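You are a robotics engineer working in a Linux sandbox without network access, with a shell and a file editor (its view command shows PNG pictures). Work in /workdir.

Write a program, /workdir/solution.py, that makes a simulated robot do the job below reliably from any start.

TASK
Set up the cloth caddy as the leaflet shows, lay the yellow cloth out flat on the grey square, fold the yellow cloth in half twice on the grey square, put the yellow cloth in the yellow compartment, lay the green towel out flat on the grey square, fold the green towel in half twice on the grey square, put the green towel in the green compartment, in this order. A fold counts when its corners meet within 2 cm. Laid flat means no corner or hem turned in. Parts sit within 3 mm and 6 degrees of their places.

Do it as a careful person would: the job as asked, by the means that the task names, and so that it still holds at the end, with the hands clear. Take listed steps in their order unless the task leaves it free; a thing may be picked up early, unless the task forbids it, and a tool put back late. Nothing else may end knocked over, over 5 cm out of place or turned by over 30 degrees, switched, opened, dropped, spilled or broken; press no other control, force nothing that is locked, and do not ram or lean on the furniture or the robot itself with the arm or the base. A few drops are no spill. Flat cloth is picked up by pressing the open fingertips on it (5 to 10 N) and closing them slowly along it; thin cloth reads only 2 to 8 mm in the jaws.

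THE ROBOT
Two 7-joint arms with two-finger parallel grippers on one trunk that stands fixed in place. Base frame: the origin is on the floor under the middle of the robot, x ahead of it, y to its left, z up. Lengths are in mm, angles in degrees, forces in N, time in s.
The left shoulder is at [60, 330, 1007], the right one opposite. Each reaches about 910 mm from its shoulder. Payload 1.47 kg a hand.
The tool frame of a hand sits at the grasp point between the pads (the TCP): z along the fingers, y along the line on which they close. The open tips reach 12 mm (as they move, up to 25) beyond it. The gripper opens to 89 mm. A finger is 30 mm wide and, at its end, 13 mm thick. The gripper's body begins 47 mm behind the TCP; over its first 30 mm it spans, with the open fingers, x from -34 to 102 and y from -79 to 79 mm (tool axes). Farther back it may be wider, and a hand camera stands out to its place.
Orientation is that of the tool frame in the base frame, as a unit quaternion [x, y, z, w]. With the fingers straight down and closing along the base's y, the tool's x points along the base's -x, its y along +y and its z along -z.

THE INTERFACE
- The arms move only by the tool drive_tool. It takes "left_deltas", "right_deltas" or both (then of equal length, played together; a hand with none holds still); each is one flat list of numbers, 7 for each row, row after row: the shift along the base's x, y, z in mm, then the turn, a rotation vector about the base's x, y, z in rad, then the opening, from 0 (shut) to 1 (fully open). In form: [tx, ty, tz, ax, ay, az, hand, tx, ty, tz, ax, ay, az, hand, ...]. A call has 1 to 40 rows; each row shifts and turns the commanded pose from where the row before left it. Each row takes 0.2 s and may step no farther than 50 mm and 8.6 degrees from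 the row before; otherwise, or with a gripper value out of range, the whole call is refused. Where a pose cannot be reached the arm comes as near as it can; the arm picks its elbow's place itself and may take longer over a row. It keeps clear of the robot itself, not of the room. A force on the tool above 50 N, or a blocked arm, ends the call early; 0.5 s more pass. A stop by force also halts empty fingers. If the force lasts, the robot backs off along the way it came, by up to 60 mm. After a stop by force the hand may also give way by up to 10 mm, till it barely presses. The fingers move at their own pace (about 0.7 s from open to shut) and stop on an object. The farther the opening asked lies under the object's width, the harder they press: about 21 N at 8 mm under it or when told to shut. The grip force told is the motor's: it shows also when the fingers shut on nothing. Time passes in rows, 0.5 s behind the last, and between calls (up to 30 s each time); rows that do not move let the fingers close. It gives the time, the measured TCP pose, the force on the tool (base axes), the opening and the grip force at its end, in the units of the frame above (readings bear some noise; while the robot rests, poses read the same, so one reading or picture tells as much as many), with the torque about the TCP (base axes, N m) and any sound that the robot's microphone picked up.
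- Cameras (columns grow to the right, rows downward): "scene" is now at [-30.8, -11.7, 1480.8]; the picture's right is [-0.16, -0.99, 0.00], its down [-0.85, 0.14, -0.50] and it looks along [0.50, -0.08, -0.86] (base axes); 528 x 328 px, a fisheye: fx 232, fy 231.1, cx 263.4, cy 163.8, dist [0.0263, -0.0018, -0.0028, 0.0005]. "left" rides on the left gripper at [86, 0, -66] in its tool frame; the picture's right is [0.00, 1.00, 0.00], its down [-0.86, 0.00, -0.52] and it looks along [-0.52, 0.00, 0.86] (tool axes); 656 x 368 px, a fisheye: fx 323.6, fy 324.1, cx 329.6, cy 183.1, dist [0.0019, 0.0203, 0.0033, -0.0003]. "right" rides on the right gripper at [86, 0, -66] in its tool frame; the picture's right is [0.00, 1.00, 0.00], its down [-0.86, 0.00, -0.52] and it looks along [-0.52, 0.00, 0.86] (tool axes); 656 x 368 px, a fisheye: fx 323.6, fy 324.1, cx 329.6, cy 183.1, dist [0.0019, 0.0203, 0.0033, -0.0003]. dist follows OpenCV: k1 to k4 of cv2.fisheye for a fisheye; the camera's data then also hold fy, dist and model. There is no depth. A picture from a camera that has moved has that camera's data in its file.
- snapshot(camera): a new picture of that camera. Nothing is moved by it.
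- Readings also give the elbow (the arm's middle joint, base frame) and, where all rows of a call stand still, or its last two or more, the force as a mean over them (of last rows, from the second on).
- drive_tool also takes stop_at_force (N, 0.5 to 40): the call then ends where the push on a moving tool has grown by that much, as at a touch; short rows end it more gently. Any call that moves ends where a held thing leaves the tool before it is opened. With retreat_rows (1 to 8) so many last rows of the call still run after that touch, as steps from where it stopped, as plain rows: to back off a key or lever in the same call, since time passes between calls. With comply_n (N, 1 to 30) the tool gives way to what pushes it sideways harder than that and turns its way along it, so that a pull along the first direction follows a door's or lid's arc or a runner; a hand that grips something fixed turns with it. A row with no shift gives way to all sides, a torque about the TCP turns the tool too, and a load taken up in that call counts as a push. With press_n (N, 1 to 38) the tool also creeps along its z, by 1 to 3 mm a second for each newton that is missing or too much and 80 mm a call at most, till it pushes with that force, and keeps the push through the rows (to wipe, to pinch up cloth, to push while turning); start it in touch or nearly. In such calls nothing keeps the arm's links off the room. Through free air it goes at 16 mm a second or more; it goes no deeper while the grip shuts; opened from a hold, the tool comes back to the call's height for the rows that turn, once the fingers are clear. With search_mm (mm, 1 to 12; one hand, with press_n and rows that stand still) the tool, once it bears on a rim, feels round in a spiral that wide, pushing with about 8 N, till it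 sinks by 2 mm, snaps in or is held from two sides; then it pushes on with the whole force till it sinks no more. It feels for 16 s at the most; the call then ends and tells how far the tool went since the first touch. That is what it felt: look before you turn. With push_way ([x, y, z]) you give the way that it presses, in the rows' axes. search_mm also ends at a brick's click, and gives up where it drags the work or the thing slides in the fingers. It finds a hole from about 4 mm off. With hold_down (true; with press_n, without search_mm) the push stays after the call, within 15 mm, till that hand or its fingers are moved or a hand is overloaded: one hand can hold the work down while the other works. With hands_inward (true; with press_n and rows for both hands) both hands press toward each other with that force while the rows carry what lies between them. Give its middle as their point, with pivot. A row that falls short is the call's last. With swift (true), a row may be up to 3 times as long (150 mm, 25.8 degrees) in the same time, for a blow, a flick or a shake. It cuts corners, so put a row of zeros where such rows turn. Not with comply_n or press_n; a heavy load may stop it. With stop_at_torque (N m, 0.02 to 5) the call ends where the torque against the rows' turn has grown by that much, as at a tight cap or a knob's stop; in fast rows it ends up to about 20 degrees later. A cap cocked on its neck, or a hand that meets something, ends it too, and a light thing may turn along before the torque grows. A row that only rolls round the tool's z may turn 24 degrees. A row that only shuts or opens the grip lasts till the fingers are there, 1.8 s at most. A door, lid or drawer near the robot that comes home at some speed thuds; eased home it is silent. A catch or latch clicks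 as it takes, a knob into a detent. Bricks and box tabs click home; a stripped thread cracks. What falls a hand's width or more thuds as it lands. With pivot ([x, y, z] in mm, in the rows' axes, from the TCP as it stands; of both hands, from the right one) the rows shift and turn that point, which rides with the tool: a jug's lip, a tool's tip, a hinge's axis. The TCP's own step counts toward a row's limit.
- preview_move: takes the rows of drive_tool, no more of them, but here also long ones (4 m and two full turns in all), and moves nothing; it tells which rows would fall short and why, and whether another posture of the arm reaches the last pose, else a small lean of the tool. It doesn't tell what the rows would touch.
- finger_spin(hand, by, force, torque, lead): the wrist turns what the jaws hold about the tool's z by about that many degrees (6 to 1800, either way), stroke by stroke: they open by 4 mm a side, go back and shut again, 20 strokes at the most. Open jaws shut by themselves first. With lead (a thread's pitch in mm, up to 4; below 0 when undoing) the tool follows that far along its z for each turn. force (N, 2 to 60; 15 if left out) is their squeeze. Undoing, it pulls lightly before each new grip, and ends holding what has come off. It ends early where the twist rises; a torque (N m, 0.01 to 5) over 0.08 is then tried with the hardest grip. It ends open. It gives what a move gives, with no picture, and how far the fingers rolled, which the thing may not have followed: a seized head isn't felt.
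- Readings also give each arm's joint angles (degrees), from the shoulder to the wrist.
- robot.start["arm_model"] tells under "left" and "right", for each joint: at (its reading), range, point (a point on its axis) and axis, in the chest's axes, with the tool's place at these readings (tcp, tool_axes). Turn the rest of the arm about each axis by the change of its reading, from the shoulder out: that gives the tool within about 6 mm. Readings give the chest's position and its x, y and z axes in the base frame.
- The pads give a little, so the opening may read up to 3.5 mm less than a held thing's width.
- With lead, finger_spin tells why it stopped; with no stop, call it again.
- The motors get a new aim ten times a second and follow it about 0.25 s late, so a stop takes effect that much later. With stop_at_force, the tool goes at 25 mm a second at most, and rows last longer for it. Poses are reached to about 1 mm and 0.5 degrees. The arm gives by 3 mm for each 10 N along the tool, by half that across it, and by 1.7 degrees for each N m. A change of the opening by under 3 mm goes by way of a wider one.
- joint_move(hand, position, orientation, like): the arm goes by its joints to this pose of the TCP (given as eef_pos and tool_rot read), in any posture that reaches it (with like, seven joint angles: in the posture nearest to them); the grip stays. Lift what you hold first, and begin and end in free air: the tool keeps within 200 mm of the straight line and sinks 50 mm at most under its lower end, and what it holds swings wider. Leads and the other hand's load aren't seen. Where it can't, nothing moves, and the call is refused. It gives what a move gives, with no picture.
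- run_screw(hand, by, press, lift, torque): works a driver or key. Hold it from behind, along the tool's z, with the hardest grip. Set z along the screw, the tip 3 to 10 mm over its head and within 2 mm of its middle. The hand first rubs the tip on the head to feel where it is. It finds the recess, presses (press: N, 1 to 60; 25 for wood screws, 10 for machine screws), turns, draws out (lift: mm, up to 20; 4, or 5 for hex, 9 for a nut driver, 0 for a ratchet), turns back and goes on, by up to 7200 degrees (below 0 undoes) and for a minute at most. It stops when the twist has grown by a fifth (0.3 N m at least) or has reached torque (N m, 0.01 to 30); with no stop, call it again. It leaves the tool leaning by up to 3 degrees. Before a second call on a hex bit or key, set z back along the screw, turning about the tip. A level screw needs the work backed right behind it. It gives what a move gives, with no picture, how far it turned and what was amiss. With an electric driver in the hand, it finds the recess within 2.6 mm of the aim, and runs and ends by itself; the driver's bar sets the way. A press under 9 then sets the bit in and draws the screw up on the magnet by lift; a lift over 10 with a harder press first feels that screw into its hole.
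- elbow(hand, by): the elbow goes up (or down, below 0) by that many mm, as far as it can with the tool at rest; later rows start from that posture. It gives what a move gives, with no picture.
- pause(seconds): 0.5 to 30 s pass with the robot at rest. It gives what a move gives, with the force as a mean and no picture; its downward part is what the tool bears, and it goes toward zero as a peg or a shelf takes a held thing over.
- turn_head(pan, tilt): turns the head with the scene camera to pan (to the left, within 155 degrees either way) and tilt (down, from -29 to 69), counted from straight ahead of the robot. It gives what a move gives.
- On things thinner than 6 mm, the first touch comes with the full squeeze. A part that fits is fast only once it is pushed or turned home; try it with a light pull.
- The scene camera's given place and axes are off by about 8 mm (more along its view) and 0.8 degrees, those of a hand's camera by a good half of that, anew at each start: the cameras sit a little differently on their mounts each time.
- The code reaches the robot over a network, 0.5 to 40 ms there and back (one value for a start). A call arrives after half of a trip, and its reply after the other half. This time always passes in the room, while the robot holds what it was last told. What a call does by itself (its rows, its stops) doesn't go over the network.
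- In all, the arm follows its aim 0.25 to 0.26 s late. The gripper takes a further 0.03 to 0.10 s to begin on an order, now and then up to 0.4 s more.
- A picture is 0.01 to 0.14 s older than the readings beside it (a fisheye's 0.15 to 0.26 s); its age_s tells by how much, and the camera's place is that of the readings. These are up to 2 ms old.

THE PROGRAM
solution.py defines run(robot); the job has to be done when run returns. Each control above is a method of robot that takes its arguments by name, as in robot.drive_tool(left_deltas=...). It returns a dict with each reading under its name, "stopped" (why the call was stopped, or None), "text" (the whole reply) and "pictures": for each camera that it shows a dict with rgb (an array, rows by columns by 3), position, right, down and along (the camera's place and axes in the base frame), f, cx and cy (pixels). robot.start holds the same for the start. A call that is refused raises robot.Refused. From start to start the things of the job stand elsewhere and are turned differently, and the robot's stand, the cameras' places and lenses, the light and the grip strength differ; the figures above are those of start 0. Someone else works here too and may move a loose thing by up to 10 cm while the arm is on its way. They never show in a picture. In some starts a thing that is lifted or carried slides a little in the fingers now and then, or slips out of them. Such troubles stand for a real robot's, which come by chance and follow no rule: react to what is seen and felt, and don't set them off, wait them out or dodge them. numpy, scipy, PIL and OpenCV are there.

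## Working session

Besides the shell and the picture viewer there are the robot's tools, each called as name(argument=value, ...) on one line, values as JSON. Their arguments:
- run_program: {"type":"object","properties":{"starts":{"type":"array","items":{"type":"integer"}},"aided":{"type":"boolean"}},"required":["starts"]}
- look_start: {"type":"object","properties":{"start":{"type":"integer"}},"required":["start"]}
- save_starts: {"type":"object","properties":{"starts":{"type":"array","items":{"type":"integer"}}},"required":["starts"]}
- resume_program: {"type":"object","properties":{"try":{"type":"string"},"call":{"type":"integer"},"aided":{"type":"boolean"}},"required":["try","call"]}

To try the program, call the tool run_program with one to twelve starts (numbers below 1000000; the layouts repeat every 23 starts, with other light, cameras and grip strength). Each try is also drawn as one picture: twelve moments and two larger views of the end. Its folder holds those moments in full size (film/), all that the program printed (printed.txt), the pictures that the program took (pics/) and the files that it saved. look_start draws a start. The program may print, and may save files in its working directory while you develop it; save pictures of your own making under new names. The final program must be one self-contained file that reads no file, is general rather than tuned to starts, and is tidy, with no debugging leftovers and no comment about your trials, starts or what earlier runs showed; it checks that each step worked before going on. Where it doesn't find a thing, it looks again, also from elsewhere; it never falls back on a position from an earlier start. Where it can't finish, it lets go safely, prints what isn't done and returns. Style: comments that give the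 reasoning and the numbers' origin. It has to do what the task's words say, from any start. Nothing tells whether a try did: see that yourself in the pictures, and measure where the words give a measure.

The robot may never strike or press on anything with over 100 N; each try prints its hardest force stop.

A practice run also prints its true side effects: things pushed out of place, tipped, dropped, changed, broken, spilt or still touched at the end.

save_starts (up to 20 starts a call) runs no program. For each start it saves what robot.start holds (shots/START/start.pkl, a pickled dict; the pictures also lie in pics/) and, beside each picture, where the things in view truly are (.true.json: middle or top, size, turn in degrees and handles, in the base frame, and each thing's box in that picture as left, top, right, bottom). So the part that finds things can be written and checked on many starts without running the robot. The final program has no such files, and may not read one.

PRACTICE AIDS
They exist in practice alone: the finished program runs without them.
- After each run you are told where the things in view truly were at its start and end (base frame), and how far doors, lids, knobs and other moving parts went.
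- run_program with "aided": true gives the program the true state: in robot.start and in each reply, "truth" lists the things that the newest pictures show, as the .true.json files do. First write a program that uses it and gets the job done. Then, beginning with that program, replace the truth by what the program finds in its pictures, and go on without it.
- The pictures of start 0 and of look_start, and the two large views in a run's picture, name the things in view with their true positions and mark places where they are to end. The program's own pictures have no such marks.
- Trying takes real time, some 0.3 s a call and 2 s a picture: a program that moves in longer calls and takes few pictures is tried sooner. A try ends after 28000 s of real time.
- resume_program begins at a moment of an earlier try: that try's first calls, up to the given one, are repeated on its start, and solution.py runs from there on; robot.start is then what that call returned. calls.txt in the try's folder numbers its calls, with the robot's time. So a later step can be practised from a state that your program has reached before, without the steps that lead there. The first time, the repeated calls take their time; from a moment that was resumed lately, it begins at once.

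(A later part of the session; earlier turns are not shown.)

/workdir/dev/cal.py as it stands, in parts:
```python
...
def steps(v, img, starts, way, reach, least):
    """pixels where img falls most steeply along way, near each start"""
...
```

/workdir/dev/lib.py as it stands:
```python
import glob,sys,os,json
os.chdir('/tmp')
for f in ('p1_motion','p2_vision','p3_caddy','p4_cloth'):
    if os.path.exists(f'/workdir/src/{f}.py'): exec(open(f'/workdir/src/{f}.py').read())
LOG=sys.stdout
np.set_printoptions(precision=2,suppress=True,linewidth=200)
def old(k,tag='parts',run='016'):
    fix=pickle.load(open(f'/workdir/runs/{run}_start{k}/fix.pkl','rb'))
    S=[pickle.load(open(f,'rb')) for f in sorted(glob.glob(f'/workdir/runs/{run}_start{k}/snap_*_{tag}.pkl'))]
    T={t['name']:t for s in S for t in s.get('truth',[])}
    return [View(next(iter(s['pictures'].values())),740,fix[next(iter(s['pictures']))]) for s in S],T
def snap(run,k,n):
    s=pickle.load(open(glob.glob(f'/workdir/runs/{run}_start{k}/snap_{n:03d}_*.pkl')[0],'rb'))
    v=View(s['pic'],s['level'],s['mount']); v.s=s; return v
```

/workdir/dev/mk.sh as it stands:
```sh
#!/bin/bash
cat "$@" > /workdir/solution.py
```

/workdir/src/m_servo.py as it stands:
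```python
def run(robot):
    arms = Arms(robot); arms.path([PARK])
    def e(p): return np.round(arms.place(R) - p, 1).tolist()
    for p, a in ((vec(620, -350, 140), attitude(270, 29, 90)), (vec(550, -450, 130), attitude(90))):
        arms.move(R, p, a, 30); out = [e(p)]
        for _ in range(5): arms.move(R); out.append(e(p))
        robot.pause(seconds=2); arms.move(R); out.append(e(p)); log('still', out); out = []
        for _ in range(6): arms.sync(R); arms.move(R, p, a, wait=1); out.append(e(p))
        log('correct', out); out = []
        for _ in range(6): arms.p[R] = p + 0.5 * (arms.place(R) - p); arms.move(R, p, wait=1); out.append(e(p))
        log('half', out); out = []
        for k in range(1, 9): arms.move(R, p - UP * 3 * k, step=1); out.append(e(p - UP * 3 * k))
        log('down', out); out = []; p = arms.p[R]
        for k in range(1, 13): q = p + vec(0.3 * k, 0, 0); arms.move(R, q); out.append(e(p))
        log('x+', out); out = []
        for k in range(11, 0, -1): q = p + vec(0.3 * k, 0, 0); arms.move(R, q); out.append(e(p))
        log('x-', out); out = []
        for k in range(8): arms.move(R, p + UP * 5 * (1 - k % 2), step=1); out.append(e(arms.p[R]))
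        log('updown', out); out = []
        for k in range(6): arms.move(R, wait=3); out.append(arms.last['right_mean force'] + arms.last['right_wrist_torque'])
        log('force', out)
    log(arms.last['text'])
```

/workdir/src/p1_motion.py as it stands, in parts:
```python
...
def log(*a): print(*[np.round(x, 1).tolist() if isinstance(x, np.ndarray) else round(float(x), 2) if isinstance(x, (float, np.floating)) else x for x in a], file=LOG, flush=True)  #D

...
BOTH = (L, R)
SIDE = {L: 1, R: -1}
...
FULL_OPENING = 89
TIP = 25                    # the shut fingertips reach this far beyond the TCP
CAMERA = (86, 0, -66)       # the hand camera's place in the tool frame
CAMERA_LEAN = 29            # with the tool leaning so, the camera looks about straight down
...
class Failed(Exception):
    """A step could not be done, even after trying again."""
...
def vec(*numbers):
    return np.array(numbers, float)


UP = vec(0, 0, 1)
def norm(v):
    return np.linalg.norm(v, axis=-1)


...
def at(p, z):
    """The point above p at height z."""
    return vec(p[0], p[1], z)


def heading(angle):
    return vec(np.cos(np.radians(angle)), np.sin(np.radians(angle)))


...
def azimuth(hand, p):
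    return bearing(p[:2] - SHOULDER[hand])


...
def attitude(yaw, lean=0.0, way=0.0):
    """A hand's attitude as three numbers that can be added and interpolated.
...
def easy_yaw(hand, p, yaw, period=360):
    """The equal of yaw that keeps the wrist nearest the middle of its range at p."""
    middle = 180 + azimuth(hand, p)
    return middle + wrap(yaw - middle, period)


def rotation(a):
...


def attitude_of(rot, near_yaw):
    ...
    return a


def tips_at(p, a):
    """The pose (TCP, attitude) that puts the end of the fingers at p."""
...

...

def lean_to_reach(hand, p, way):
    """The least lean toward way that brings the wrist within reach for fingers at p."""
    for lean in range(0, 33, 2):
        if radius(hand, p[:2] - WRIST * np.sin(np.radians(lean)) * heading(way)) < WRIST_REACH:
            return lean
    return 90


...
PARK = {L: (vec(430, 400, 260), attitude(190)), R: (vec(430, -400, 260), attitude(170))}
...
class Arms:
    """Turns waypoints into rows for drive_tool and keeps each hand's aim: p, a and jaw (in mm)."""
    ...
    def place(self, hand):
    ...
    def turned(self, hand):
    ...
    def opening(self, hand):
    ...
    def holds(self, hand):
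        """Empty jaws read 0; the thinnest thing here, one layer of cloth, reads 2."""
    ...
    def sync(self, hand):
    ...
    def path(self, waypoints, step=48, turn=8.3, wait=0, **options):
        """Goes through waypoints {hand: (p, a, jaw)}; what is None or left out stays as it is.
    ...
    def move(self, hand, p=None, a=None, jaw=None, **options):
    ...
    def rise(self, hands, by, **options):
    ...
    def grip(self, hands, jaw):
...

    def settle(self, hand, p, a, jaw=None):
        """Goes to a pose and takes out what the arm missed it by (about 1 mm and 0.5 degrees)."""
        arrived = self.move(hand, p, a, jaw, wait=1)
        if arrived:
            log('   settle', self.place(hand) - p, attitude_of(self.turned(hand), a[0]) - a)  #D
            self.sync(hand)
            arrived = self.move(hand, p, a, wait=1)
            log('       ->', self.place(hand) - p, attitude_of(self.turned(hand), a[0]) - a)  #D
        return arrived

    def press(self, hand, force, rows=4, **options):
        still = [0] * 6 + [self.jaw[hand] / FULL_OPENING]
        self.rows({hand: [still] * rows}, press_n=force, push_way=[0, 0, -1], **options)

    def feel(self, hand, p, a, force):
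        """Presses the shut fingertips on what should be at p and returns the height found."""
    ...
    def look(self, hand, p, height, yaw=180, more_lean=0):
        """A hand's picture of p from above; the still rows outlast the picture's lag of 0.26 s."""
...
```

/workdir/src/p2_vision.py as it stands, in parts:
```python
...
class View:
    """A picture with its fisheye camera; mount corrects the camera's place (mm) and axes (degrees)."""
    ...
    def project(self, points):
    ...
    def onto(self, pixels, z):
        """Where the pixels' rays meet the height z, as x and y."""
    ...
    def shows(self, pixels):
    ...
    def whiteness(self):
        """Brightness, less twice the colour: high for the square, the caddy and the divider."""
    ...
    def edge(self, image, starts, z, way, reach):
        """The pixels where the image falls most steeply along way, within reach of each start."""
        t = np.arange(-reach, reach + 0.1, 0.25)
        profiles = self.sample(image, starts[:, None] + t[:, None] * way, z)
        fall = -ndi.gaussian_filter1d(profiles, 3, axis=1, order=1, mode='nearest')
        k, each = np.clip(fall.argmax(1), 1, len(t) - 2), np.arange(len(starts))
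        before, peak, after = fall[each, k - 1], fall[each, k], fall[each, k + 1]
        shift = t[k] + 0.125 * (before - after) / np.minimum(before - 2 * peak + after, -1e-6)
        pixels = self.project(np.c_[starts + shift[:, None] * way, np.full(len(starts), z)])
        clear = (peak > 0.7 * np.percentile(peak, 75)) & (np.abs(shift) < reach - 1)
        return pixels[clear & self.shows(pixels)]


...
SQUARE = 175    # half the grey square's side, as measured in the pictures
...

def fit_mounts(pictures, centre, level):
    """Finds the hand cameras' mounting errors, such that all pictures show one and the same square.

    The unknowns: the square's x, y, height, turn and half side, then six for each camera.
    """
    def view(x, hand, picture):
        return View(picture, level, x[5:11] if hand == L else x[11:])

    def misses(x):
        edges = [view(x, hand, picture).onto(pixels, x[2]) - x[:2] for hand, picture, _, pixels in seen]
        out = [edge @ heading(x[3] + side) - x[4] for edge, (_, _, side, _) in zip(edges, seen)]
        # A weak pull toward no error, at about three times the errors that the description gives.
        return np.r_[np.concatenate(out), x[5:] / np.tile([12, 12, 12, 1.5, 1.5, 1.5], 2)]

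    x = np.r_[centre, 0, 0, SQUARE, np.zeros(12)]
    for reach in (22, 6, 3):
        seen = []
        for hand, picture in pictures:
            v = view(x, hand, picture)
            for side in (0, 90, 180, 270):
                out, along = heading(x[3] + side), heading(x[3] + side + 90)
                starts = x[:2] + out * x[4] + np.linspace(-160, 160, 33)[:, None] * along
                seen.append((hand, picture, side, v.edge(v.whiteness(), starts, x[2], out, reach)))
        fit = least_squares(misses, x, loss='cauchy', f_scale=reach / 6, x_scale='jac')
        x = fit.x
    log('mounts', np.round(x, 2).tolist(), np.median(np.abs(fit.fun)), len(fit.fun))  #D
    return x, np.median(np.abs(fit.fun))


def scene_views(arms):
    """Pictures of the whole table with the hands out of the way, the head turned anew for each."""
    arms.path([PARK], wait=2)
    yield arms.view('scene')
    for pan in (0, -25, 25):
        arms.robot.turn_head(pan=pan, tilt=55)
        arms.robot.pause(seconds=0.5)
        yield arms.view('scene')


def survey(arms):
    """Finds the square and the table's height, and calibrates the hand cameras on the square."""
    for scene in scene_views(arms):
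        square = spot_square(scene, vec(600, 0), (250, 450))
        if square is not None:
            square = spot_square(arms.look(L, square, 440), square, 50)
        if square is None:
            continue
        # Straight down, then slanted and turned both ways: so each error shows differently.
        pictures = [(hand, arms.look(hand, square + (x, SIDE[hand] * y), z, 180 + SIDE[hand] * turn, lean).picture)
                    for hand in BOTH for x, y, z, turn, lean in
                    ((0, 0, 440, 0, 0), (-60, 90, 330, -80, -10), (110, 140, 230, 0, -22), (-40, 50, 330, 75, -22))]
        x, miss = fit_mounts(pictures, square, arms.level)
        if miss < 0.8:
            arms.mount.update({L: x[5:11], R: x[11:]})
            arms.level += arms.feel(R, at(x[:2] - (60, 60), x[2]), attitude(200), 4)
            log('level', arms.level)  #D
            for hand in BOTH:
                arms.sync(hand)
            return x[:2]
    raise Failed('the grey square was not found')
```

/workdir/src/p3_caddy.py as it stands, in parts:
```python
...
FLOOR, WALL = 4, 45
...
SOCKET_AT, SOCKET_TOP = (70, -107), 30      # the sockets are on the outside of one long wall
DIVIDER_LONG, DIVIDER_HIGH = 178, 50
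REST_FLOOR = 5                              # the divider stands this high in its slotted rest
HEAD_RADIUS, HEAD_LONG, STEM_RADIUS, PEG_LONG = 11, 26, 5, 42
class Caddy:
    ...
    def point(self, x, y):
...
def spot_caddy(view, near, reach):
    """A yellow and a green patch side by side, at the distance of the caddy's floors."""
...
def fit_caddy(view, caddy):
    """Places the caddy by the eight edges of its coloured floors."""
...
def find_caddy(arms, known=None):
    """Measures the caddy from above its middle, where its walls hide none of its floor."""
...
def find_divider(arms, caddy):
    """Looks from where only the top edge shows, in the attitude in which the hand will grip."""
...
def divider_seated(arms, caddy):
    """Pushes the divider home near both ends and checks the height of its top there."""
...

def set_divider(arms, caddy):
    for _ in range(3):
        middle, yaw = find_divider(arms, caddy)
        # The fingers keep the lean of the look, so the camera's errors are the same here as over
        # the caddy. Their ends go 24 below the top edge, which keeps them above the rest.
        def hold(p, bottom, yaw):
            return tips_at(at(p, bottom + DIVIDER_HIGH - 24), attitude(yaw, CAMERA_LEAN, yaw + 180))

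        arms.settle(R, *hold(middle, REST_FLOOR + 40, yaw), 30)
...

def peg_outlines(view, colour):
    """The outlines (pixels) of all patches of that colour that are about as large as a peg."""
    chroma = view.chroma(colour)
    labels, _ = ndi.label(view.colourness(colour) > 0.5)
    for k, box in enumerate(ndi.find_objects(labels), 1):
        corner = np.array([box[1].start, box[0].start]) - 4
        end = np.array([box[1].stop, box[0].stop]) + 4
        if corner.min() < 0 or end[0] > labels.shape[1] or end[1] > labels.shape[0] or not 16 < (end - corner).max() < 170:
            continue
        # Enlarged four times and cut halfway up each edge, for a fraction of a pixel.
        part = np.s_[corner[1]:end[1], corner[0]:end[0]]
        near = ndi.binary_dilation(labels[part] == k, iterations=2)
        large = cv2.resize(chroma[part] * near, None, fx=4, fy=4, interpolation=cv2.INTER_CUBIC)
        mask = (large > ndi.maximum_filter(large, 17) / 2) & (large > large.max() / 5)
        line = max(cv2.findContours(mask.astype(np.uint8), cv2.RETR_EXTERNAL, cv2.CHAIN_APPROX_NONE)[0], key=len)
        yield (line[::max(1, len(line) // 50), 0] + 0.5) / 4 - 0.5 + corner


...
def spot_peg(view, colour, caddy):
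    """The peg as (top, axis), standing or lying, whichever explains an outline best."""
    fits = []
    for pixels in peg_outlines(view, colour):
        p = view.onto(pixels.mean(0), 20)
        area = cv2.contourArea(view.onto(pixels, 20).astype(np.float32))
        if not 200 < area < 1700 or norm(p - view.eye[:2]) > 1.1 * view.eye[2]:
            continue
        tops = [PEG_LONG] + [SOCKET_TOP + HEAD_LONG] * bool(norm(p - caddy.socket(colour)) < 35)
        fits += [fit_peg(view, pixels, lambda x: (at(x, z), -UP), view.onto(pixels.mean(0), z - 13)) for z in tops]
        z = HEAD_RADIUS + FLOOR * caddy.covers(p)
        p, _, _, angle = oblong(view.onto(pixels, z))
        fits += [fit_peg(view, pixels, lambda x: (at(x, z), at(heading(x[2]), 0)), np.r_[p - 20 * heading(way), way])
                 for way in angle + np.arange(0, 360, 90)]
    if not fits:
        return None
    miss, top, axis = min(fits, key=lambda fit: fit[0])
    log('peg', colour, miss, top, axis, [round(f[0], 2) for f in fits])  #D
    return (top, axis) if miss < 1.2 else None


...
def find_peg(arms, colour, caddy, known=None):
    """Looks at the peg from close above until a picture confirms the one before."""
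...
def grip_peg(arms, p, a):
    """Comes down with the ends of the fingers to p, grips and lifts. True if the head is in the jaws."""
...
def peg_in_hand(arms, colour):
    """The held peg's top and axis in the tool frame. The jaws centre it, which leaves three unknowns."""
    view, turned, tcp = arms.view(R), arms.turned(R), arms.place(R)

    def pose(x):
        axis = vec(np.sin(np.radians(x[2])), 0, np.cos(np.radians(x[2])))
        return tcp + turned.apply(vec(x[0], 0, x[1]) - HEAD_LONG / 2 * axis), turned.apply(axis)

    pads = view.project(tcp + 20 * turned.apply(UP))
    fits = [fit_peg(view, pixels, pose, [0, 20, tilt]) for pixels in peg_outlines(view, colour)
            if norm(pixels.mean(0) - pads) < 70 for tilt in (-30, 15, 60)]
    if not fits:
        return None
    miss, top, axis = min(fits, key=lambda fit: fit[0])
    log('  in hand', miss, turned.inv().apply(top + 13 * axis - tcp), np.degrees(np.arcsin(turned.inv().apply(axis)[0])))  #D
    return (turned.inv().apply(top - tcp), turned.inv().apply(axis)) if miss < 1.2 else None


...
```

```bash
cd /workdir; grep -v "^left_\|settle\|  ->" runs/017_start43/log.txt | sed 's/np.float64//g' | cut -c1-170 | tail -n +12 | head -40;  grep -v "^left_\|settle\|  ->" runs/017_start24/log.txt | sed 's/np.float64//g' | cut -c1-170 | tail -n +28 | head -40; grep -n "search" runs/017_start24/calls.txt | cut -c1-300 | head
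```

```text
  above 4.1 [-0.5, -0.9, 2.3] [0.17, 0.04, -0.01]
  down [-0.3, -1.1, 45.8] [0.3, 0.4, 0.5] [0.02, 0.0, -0.01]
   STOP 47 stopped in row 4 (right hand): it sank and bears again, or is held from two sides; the commanded pose is now the measured one
  pressed [-3.3, -5.3, 4.2] [-1.4, 0.1, 1.6] [-0.04, 0.09, 0.02] time: 95.7
   feel [619.1, -201.2, 54.0] 53.9 [-5.8, -1.0, 11.2]
   feel [619.4, -301.2, 54.0] 53.9 [-4.2, 0.5, 11.2]
DIVIDER done 109.2
peg yellow 0.22 [743.8, -508.6, 42.0] [-0.0, -0.0, -1.0] [(0.22), (0.93), (2.43), (0.92), (2.37)]
peg yellow 0.1 [742.3, -509.8, 42.0] [-0.0, -0.0, -1.0] [(0.1), (1.48), (1.5), (1.48), (1.51)]
  grip 22.0 [0.4, 0.0, -1.2] [0.7, 0.3, 0.2]
  in hand 0.37 [-4.0, -0.0, 30.1] -24.91
  down [1.0, -1.0, -5.6] [-1.0, 0.1, 0.5] [0.04, -0.03, 0.04]
   STOP 74 stopped in row 4 (right hand): it sank and bears again, or is held from two sides; the commanded pose is now the measured one
  searched [-3.6, -4.7, -22.7] [1.1, -1.2, 0.9] time: 149.1
peg yellow 0.05 [543.6, -359.1, 56.0] [-0.0, -0.0, -1.0] [(1.03), (0.05), (1.55), (1.55), (1.55), (1.55)]
  grip 25.5 [-1.2, 3.9, 1.2] [1.6, 2.3, 0.5]
  in hand 1.07 [7.1, -0.0, 18.6] -37.61
  down [-0.2, 1.1, 5.4] [0.3, -0.7, 0.9] [-0.02, 0.04, -0.01]
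   STOP 91 stopped in row 4 (right hand): it sank and bears again, or is held from two sides; the commanded pose is now the measured one
  searched [-5.0, 5.5, -5.6] [0.7, 0.2, 0.4] time: 182.9
caddy [607.053, -277.481, 7.852, 0.994] 0.09 114
  in hand 0.28 [-2.2, 0.0, 31.5] -33.12
  down [-0.5, 0.0, -4.5] [0.7, 0.5, 0.1] [0.01, -0.02, -0.05]
  searched [-3.6, 3.7, -11.4] [-1.0, -0.9, 8.7] time: 215.1
peg yellow 0.73 [552.0, -390.0, 56.0] [-0.0, -0.0, -1.0] [(1.69), (0.73), (2.03), (2.0), (2.15), (2.0)]
peg yellow 1.94 [550.2, -386.8, 56.0] [-0.0, -0.0, -1.0] [(3.19), (1.94), (2.53), (2.98), (2.39), (3.18)]
peg yellow 1.03 [548.1, -389.1, 56.0] [-0.0, -0.0, -1.0] [(1.1), (1.03), (1.56), (1.37), (1.65), (1.44)]
peg yellow 2.01 [550.8, -387.2, 56.0] [-0.0, -0.0, -1.0] [(3.27), (2.01), (2.61), (3.08), (2.36), (3.27)]
peg yellow 0.65 [546.0, -422.8, 42.0] [-0.0, -0.0, -1.0] [(0.65), (1.4), (3.03), (1.3), (3.06)]
FAILED the yellow peg was not found
[('divider', [607.0, -277.0, 769.0], 0, 97.0, [744.0, 794.0]), ('yellow marker peg', [552.0, -390.0, 789.0], 14, -162.0, [765.0, 813.0]), ('green marker peg', [527.0, -47
  searched [-2.1, 0.7, -8.3] [-7.5, -1.3, 7.7] time: 176.8
peg yellow 0.08 [539.6, -516.4, 56.0] [-0.0, -0.0, -1.0] [(1.01), (0.08), (1.55), (1.6), (1.57), (1.61)]
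  grip 24.4 [0.4, 6.5, 5.8] [0.5, 4.6, 1.8]
peg yellow 0.25 [435.9, -661.6, 11.0] [-0.6, -0.8, 0.0] [(1.12), (0.77), (3.55), (0.25), (3.53)]
peg yellow 0.32 [439.1, -657.1, 11.0] [-0.6, -0.8, 0.0] [(3.44), (2.24), (0.32), (0.32), (0.32)]
  grip 21.7 [-0.5, 0.3, 0.5] [1.0, -0.5, 0.4]
peg yellow 0.36 [638.2, -149.3, 11.0] [1.0, 0.3, 0.0] [(3.31), (0.37), (0.36), (2.1), (4.54)]
  grip 21.4 [0.4, -1.1, -0.2] [0.2, -0.0, 0.5]
  in hand 1.1 [-0.9, -0.0, 27.2] 14.97
  down [-0.2, -0.9, 4.8] [0.6, -2.9, 1.0] [-0.16, -0.02, -0.01]
  searched [-0.2, -3.0, 2.6] [4.2, -4.4, 7.3] time: 255.2
caddy [608.564, -421.067, -0.076, 0.994] 0.12 115
  in hand 1.65 [-1.9, 0.0, 27.9] 16.66
   SOUND ['heard: thud']
   SOUND ['heard: thud']
peg yellow 0.97 [511.7, -617.4, 11.0] [1.0, 0.1, 0.0] [(4.11), (2.63), (0.98), (0.97), (0.98)]
peg yellow 0.36 [510.9, -611.3, 11.0] [1.0, -0.0, 0.0] [(3.4), (0.36), (0.37), (2.32), (0.36)]
  grip 38.3 [-0.1, 0.4, 1.1] [0.0, 0.0, 0.0]
peg yellow 0.25 [511.0, -611.2, 11.0] [1.0, -0.0, 0.0] [(3.13), (2.06), (0.25), (0.25), (0.25)]
peg yellow 0.33 [510.8, -611.9, 11.0] [1.0, -0.0, 0.0] [(3.54), (0.33), (4.81), (2.38), (0.33)]
  grip 37.7 [0.5, -0.1, 0.0] [0.0, 0.0, 0.0]
peg yellow 0.26 [511.1, -611.0, 11.0] [1.0, -0.0, 0.0] [(3.21), (0.27), (0.26), (1.98), (4.9)]
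peg yellow 0.34 [511.2, -611.9, 11.0] [1.0, -0.0, 0.0] [(3.51), (0.34), (0.34), (2.35), (4.67)]
  grip 37.3 [0.0, -0.3, 0.1] [0.0, 0.0, 0.0]
FAILED the yellow peg is not in its socket
[('divider', [609.0, -419.0, 769.0], 0, 90.0, [744.0, 794.0]), ('yellow marker peg', [533.0, -612.0, 751.0], 90, -90.0, [735.0, 766.0]), ('green marker peg', [566.0, -967
```

```bash
cd /workdir; cat > dev/t8.py <<'E'
exec(open('/workdir/dev/lib.py').read())
ims=[]
for k,n in ((24,19),(24,18),(43,18),(24,14)):
    v=snap('017',k,n); print(v.eye)
V,T=old(6)
def crop(v,p,r,z=6):
    c=v.project(p); return cv2.convertScaleAbs(cv2.resize(cv2.getRectSubPix(v.rgb,(2*r,2*r),tuple(float(x) for x in c)),None,fx=z,fy=z,interpolation=cv2.INTER_CUBIC)[...,::-1],alpha=1.5)
ims=[crop(V[1],vec(550,-507,30),36),crop(V[1],vec(620,-486,45),36),crop(V[4],vec(536,-560,11),36),crop(V[1],vec(536,-560,11),36)]
cv2.imwrite('/workdir/dev/t.png',np.hstack(ims))
E
python3 dev/t8.py
```

```text
[ 651.12 -669.1   243.8 ]
[ 625.22 -653.8   208.5 ]
[ 616.57 -475.29  326.95]
[ 723.3  -602.09  254.  ]
```

View /workdir/dev/t.png

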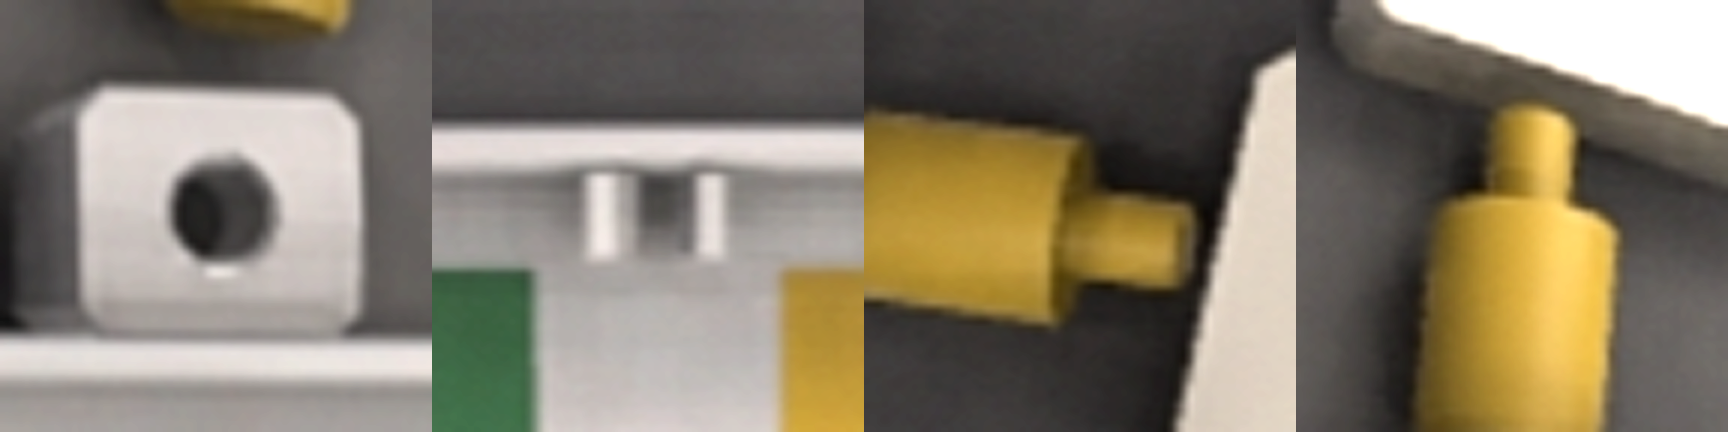

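```bash
cd /workdir; ls runs/017_start24 | grep snap | tail -22 | tr '\n' ' '; ls runs/017_start43 | grep snap | tail -18 | tr '\n' ' '; cat > dev/t8.py <<'E'
exec(open('/workdir/dev/lib.py').read())
ims=[]
for k,ns in ((24,(19,20,22,28,29,31)),(43,(15,16,19,20,22,23))):
    row=[]
    for n in ns:
        v=snap('017',k,n); im=v.rgb[...,::-1].copy()
        im=cv2.convertScaleAbs(cv2.resize(im[150:330,250:410],None,fx=2,fy=2,interpolation=cv2.INTER_CUBIC),alpha=1.5)
        for px in peg_outlines(v,'yellow'):
            for p in (px-(250,150)+0.25)*2: cv2.circle(im,(int(p[0]),int(p[1])),1,(255,0,0),-1)
        cv2.putText(im,f'{k}:{n}',(5,25),0,0.8,(0,0,255),2); row.append(im)
    ims.append(np.hstack(row))
cv2.imwrite('/workdir/dev/t.png',np.vstack(ims))
E
python3 dev/t8.py
```

```text
snap_019_right.pkl snap_020_right.pkl snap_021_right.pkl snap_022_right.pkl snap_023_right.pkl snap_024_right.pkl snap_025_right.pkl snap_026_right.pkl snap_027_right.pkl snap_028_right.pkl snap_029_right.pkl snap_030_right.pkl snap_031_right.pkl snap_032_right.pkl snap_033_right.pkl snap_034_right.pkl snap_035_right.pkl snap_036_right.pkl snap_037_right.pkl snap_038_right.pkl snap_039_right.pkl snap_040_right.pkl snap_022_right.pkl snap_023_right.pkl snap_024_right.pkl snap_025_right.pkl snap_026_right.pkl snap_027_right.pkl snap_028_right.pkl snap_029_right.pkl snap_030_right.pkl snap_031_right.pkl snap_032_right.pkl snap_033_right.pkl snap_034_right.pkl snap_035_right.pkl snap_036_right.pkl snap_037_right.pkl snap_038_right.pkl snap_039_right.pkl 
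```

View /workdir/dev/t.png

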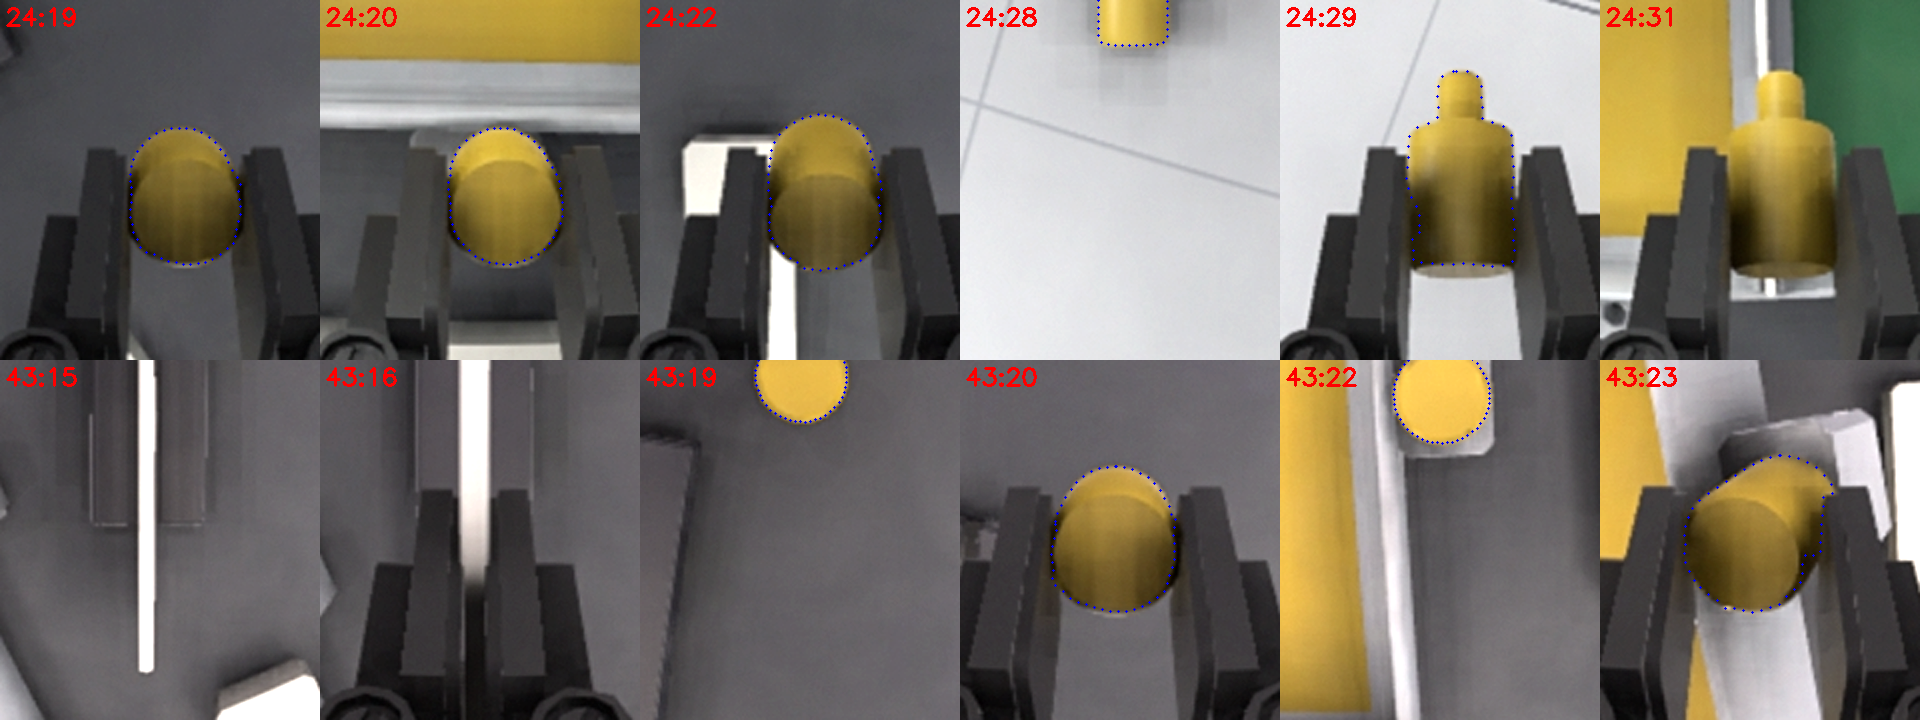

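```bash
cd /workdir/src; python3 - <<'E'
s=open('p1_motion.py').read()
s=s.replace("TIP = 25                    # the shut fingertips reach this far beyond the TCP","TIP = 24.4                  # the shut fingertips reach this far beyond the TCP, pressed lightly")
i=s.index("    def settle("); j=s.index("    def press(")
s=s[:i]+'''    def settle(self, hand, p, a, jaw=None):
        """Goes to a pose and takes out what the arm missed it by, down to its steps of about 1 mm."""
        arrived = self.move(hand, p, a, jaw, wait=2)
        for _ in range(3):
            if not arrived or norm(self.place(hand) - p) < 1:
                break
            self.sync(hand)
            arrived = self.move(hand, p, a, wait=1)
        return arrived

'''+s[j:]
s=s.replace('''def lean_to_reach(''','''def swung(pose, pivot, axis, angle):
    """The pose (TCP, attitude) turned by angle about an axis through pivot."""
    turn = Rot.from_rotvec(np.radians(angle) * axis)
    return pivot + turn.apply(pose[0] - pivot), attitude_of(turn * rotation(pose[1]), pose[1][0])


def lean_to_reach(''')
open('p1_motion.py','w').write(s)

s=open('p2_vision.py').read()
i=s.index("def fit_mounts"); j=s.index("def scene_views")
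s=s[:i]+'''def fit_mounts(pictures, centre, level):
    """Finds the hand cameras' mounting errors, such that all pictures show one and the same square.

    The unknowns: the square's x, y, turn and half side, then six for each camera.
    """
    def view(x, hand, picture):
        return View(picture, level, x[4:10] if hand == L else x[10:])

    def misses(x):
        out = [(view(x, hand, picture).onto(pixels, 0) - x[:2]) @ heading(x[2] + side) - x[3]
               for hand, picture, side, pixels in seen]
        # A weak pull toward no error, at about three times the errors that the description gives.
        return np.r_[np.concatenate(out), x[4:] / np.tile([12, 12, 12, 1.5, 1.5, 1.5], 2)]

    x = np.r_[centre, 0, SQUARE, np.zeros(12)]
    for reach in (22, 6, 3):
        seen = []
        for hand, picture in pictures:
            v = view(x, hand, picture)
            for side in (0, 90, 180, 270):
                out, along = heading(x[2] + side), heading(x[2] + side + 90)
                starts = x[:2] + out * x[3] + np.linspace(-160, 160, 33)[:, None] * along
                seen.append((hand, picture, side, v.edge(v.whiteness(), starts, 0, out, reach)))
        fit = least_squares(misses, x, loss='cauchy', f_scale=reach / 6, x_scale='jac')
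        x = fit.x
    log('mounts', np.round(x, 2).tolist(), np.median(np.abs(fit.fun)), len(fit.fun))  #D
    return x, np.median(np.abs(fit.fun))


'''+s[j:]
i=s.index("        # Straight down, then slanted")
s=s[:i]+'''        arms.path([PARK])
        arms.level += arms.feel(R, at(square - (60, 60), 0), attitude(200), 4)
        log('level', arms.level)  #D
        for hand in BOTH:
            arms.sync(hand)
        # High and low, slanted and turned both ways: so each error shows differently.
        poses = ((-140, 140, 140, 0, 0), (-40, 60, 330, 65, -22), (110, 140, 230, 0, -22), (0, 0, 440, 0, 0), (-60, 90, 330, -80, -10))
        pictures = [(hand, arms.look(hand, square + (x, SIDE[hand] * y), z, 180 + SIDE[hand] * turn, lean).picture)
                    for hand in (R, L) for x, y, z, turn, lean in poses[hand == L:]]
        x, miss = fit_mounts(pictures, square, arms.level)
        if miss < 0.8:
            arms.mount.update({L: x[4:10], R: x[10:]})
            return x[:2]
    raise Failed('the grey square was not found')
'''
s=s.replace("""        clear = (peak > 0.7 * np.percentile(peak, 75)) & (np.abs(shift) < reach - 1)
        return pixels[clear & self.shows(pixels)]""","""        peak *= self.shows(pixels) & (np.abs(shift) < reach - 1)
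        return pixels[peak > 0.55 * max(np.percentile(peak, 90), 2 * np.median(np.abs(fall)))]""")
open('p2_vision.py','w').write(s)

s=open('p3_caddy.py').read()
i=s.index("def set_divider"); j=s.index("def peg_outlines")
s=s[:i]+'''def holding_divider(p, bottom, yaw):
    """The hand's pose on the divider. The ends of the fingers go 26 below its top, 8 above the rest."""
    return tips_at(at(p, bottom + DIVIDER_HIGH - 26), attitude(yaw, CAMERA_LEAN, yaw + 180))


def insert_divider(arms, caddy):
    """Slips the held divider into its slots, one end first. True if it went down to the floor.

    It has 1 mm of play at each end, no more than the arm's steps. So one lower corner dips into its
    slot well clear of the wall and then slides up to the wall; that leaves all the play to the other.
    """
    yaw = easy_yaw(R, caddy.centre, caddy.turn + 270)
    axis = at(heading(caddy.turn), 0)

    def pose(x, y, z, tilt, turn=0):
        corner = at(caddy.point(x, y - DIVIDER_LONG / 2), z)
        return swung(swung(holding_divider(caddy.point(x, y), z, yaw), corner, axis, tilt), corner, UP, turn)

    for x in (0, 1.5, -1.5, 3, -3):
        if not arms.settle(R, *pose(x, 4, WALL + 14, 7)):
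            return False
        entered = arms.move(R, *pose(x, 4, WALL - 7, 7), step=1.5, stop_at_force=3)
        log('  dip', x, entered, arms.place(R) - pose(x, 4, WALL, 7)[0], arms.last['right_ft_force'], arms.last['right_wrist_torque'])  #D
        if entered:
            break
    else:
        return False
    for turn in (0, 0.6, -0.6, 1.2, -1.2):
        arms.move(R, *pose(x, -2, WALL - 7, 7, turn), step=2)
        entered = arms.path([{R: pose(x, -2, WALL - 7, 0, turn)}, {R: pose(x, -2, WALL - 14, 0, turn)}], step=1.5, stop_at_force=3)
        log('  level', turn, entered, arms.place(R) - pose(x, -2, WALL, 0)[0], arms.a[R], arms.last['right_ft_force'], arms.last['right_wrist_torque'])  #D
        if entered:
            arms.move(R, *pose(x, -1, FLOOR - 2, 0, turn), step=3, stop_at_force=6)
            log('  down', arms.place(R) - pose(x, -1, FLOOR, 0)[0], arms.last['right_ft_force'], arms.last['right_wrist_torque'])  #D
            return True
    return False


def set_divider(arms, caddy):
    for _ in range(3):
        middle, yaw = find_divider(arms, caddy)
        # The fingers keep the lean of the look, so the camera's errors are the same as over the caddy.
        arms.settle(R, *holding_divider(middle, REST_FLOOR + 40, yaw), 30)
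        if arms.move(R, *holding_divider(middle, REST_FLOOR, yaw), stop_at_force=5):
            arms.grip([R], 0)
        log('  grip', arms.opening(R), arms.last['right_ft_force'], arms.last['right_wrist_torque'], arms.place(R) - arms.p[R])  #D
        arms.path([{R: (arms.p[R] + 16 * UP,)}], step=6)
        arms.rise([R], 85)
        if not arms.holds(R):
            continue
        for _ in range(3):
            caddy = find_caddy(arms, caddy)
            if insert_divider(arms, caddy) or not arms.holds(R):
                break
            arms.rise([R], 60)
        arms.grip([R], 24)
        arms.rise([R], 60)
        caddy = find_caddy(arms, caddy)
        if divider_seated(arms, caddy):
            return caddy
    raise Failed('the divider is not in its slots')


'''+s[j:]
s=s.replace('''    """The held peg's top and axis in the tool frame. The jaws centre it, which leaves three unknowns."""''','''    """The held peg's top and axis in the tool frame. The jaws keep it parallel to their pads."""''')
s=s.replace("turned.apply(vec(x[0], 0, x[1]) - HEAD_LONG / 2 * axis)","turned.apply(x[:3] - HEAD_LONG / 2 * axis)").replace("axis = vec(np.sin(np.radians(x[2])), 0, np.cos(np.radians(x[2])))","axis = vec(np.sin(np.radians(x[3])), 0, np.cos(np.radians(x[3])))").replace("pose, [0, 20, tilt])","pose, [0, 0, 20, tilt])").replace("for tilt in (-30, 15, 60)]","for tilt in (-10, 35)]")
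s=s.replace("[round(f[0], 2) for f in fits]","np.round([f[0] for f in fits], 2).tolist()")
open('p3_caddy.py','w').write(s)
E
cat > m_ins.py <<'E'

XS = [[442, 135], [531, 92], [383, 81], [457, 69], [453, 92], [440, 141], [384, 72], [438, 149], [380, 92], [481, 114], [388, 48], [453, 90], [384, 72], [454, 88], [440, 142], [434, 160], [423, 187], [363, 146], [444, 127], [456, 78], [438, 146], [452, 95], [457, 68]]
def run(robot):
    arms = Arms(robot)
    square = survey(arms); log('square', square, 't', arms.last['time'])
    caddy = find_caddy(arms)
    caddy = set_divider(arms, caddy); log('DIVIDER done', arms.last['time'])
    colour = 'yellow'
    top, axis = find_peg(arms, colour, caddy)
    yaw = 180 + azimuth(R, top); lean = lean_to_reach(R, top, yaw + 180); a = attitude(yaw, lean, yaw + 180)
    grip_peg(arms, top - 21 * UP + 5 * at(heading(yaw), 0), a)
    log('expect', rotation(a).inv().apply(top - 13 * UP - tips_at(top - 21 * UP + 5 * at(heading(yaw), 0), a)[0]), -lean)
    offs = [(0, 0), (2, 0), (0, 2), (-1.5, -1.5), (-2.5, 0), (0, -2.5), (2, 2), (-2, 2.5)]
    for n, off in enumerate(offs):
        method = ('tilt', 'search', 'tilt')[(n + int(square[1] < -30)) % 3]
        t, axis = peg_in_hand(arms, colour)
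        tilt = np.degrees(np.arctan2(axis[0], axis[2]))
        socket = caddy.socket(colour) + off
        a = attitude(easy_yaw(R, socket, caddy.turn + 270), -tilt, caddy.turn + 90)
        along = heading(caddy.turn)
        def stem_at(z, x=0, tip=0):
            p = at(socket + x * along, z)
            return swung((p + PEG_LONG * UP - rotation(a).apply(t), a), p, at(heading(caddy.turn + 90), 0), tip)
        def state(tag): log('   ', tag, arms.place(R) + arms.turned(R).apply(t + PEG_LONG * axis) - at(socket - off, SOCKET_TOP), arms.last['right_ft_force'], (arms.last['stopped'] or '')[28:90])
        log('TRIAL', method, off)
        if method == 'search':
            arms.move(R, *stem_at(SOCKET_TOP + 50)); arms.settle(R, *stem_at(SOCKET_TOP + 6))
            ok = arms.move(R, *stem_at(SOCKET_TOP - 8), step=1.5, stop_at_force=3); state('down')
            if not ok: arms.press(R, 6, search_mm=4); state('search')
        else:
            arms.move(R, *stem_at(SOCKET_TOP + 50, -2.5, 20)); arms.settle(R, *stem_at(SOCKET_TOP + 8, -2.5, 20))
            arms.move(R, *stem_at(SOCKET_TOP - 5, -2.5, 20), step=1.5, stop_at_force=2.5); state('touch')
            z = (arms.place(R) + arms.turned(R).apply(t + PEG_LONG * axis))[2]
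            arms.p[R] = stem_at(z, -2.5, 20)[0]
            arms.path([{R: stem_at(z, 2.5, 20)}], step=0.7, wait=1, press_n=2.5, push_way=[0, 0, -1]); state('slide')
            p = arms.place(R) + arms.turned(R).apply(t + PEG_LONG * axis)
            arms.path([{R: swung((arms.p[R], arms.a[R]), p, at(heading(caddy.turn + 90), 0), -20)}], turn=2, wait=6, press_n=3, push_way=[0, 0, -1]); state('right')
            arms.move(R, arms.p[R] - 5 * UP, step=1.5, stop_at_force=4); state('down')
        arms.view(R)
        arms.rise([R], 20, step=6); arms.rise([R], 70)
        if not arms.holds(R): break
        caddy = find_caddy(arms, caddy)
        arms.look(R, caddy.point(0, -200), 250)
E
../dev/mk.sh p1_motion.py p2_vision.py p3_caddy.py m_ins.py; cat > ../dev/t9.py <<'E'
exec(open('/workdir/dev/lib.py').read())
for k in (24,25,38,43):
    V=[snap('017',k,n) for n in range(3,11)]; pics=[(L if i<4 else R,v.picture) for i,v in enumerate(V)]
    x,e=fit_mounts(pics,vec(*V[0].s['truth']['grey square']['top'][:2]),740.0)
    v=snap('017',k,12); v=View(v.picture,740,x[10:]); c=spot_caddy(v,v.eye,330); fit_caddy(v,c)
    if k in (24,43):
        v=snap('017',k,29 if k==24 else 20); s=v.s; v=View(v.picture,740,x[10:])
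        class A_: 
            view=lambda _,h:v; turned=lambda _,h:Rot.from_quat(s['last']['right_tool_rot']); place=lambda _,h:vec(*s['last']['right_eef_pos'])-740*UP
        peg_in_hand(A_(),'yellow')
E
python3 ../dev/t9.py
```

```text
mounts [604.48, -105.96, -0.06, 175.0, -2.89, 0.83, -7.68, 0.32, 0.23, -0.38, -4.05, -0.43, -1.4, -0.28, -0.08, 0.04] 0.2 766
caddy [619.403, -400.685, -0.09, 1.004] 0.09 144
  in hand 0.45 [-6.6, 1.2, 34.6] 21.74
mounts [605.59, -55.03, -0.0, 175.3, 0.12, -0.24, -7.91, -0.23, 0.63, 0.03, -5.97, -2.01, -4.4, 0.14, -0.58, -0.28] 0.23 780
caddy [620.462, -350.056, 0.035, 1.002] 0.11 144
mounts [604.16, 44.37, 0.05, 175.03, -4.07, 2.34, 0.79, -0.04, 0.3, 0.15, -0.57, -0.98, 0.1, -0.02, 0.11, -0.14] 0.21 715
caddy [619.002, -250.701, -0.032, 1.005] 0.14 137
mounts [603.92, 45.08, 0.07, 175.37, 0.77, -3.2, -4.05, -0.48, 0.3, -0.3, 1.36, 7.11, 8.58, 0.51, -0.06, -0.19] 0.26 773
caddy [618.812, -250.666, 0.051, 1.003] 0.09 141
  in hand 0.25 [-4.3, 0.3, 32.2] -24.58
```

```bash
cd /workdir/src; cat > m_ins.py <<'E'

def run(robot):
    arms = Arms(robot)
    square = survey(arms); log('square', square, 't', arms.last['time'])
    caddy = find_caddy(arms)
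    caddy = set_divider(arms, caddy); log('DIVIDER done', arms.last['time'])
    colour = 'yellow'
    top, axis = find_peg(arms, colour, caddy)
    yaw = 180 + azimuth(R, top); lean = lean_to_reach(R, top, yaw + 180); a = attitude(yaw, lean, yaw + 180)
    p = top - 21 * UP + 5 * at(heading(yaw), 0)
    grip_peg(arms, p, a)
    t = rotation(a).inv().apply(top - PEG_LONG * UP - tips_at(p, a)[0])
    log('expect', rotation(a).inv().apply(top - 13 * UP - tips_at(p, a)[0]), -lean)
    offs = [(0, 0), (2, 0), (0, 2), (-1.5, -1.5), (-2.5, 0), (0, -2.5), (2, 2), (-2, 2.5)]
    for n, off in enumerate(offs):
        method = ('tilt', 'search', 'tilt')[(n + int(top[0])) % 3]
        peg_in_hand(arms, colour)
        socket = caddy.socket(colour) + off
        a = attitude(easy_yaw(R, socket, caddy.turn + 270), lean, caddy.turn + 90)
        along = heading(caddy.turn); across = at(heading(caddy.turn + 90), 0); slid = 0
        def stem_at(z, x=0, tip=0):
            p = at(socket + x * along, z)
            return swung((p + slid * UP - rotation(a).apply(t), a), p, across, tip)
        def stem(): return arms.place(R) + arms.turned(R).apply(t + slid * rotation(a).inv().apply(-UP))
        def state(tag): log('   ', tag, stem() - at(socket - off, SOCKET_TOP), arms.last['right_ft_force'], (arms.last['stopped'] or '')[28:90])
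        log('TRIAL', method, off)
        arms.move(R, *stem_at(SOCKET_TOP + 60)); arms.settle(R, *stem_at(SOCKET_TOP + 12))
        ok = arms.move(R, *stem_at(SOCKET_TOP - 8), step=2, stop_at_force=3); state('plumb')
        if ok or stem()[2] < SOCKET_TOP - 3: pass
        elif method == 'search': arms.press(R, 6, search_mm=4); state('search')
        else:
            slid = stem()[2] - SOCKET_TOP
            arms.path([{R: stem_at(SOCKET_TOP + 5)}, {R: stem_at(SOCKET_TOP + 5, -2.5, 20)}], wait=1)
            arms.move(R, *stem_at(SOCKET_TOP - 4, -2.5, 20), step=1.5, stop_at_force=2.5); state('touch')
            arms.path([{R: (arms.p[R] + 5 * at(along, 0),)}], step=0.7, wait=1, press_n=2.5, push_way=[0, 0, -1]); state('slide')
            arms.path([{R: swung((arms.p[R], arms.a[R]), stem(), across, -20)}], turn=2, wait=6, press_n=3, push_way=[0, 0, -1]); state('right')
            arms.move(R, arms.p[R] - 5 * UP, step=1.5, stop_at_force=4); state('down')
        arms.view(R)
        arms.rise([R], 20, step=6); arms.rise([R], 70)
        if not arms.holds(R): break
        caddy = find_caddy(arms, caddy)
        arms.look(R, caddy.point(0, -200), 250)
E
../dev/mk.sh p1_motion.py p2_vision.py p3_caddy.py m_ins.py
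```

```text
(no output)
```

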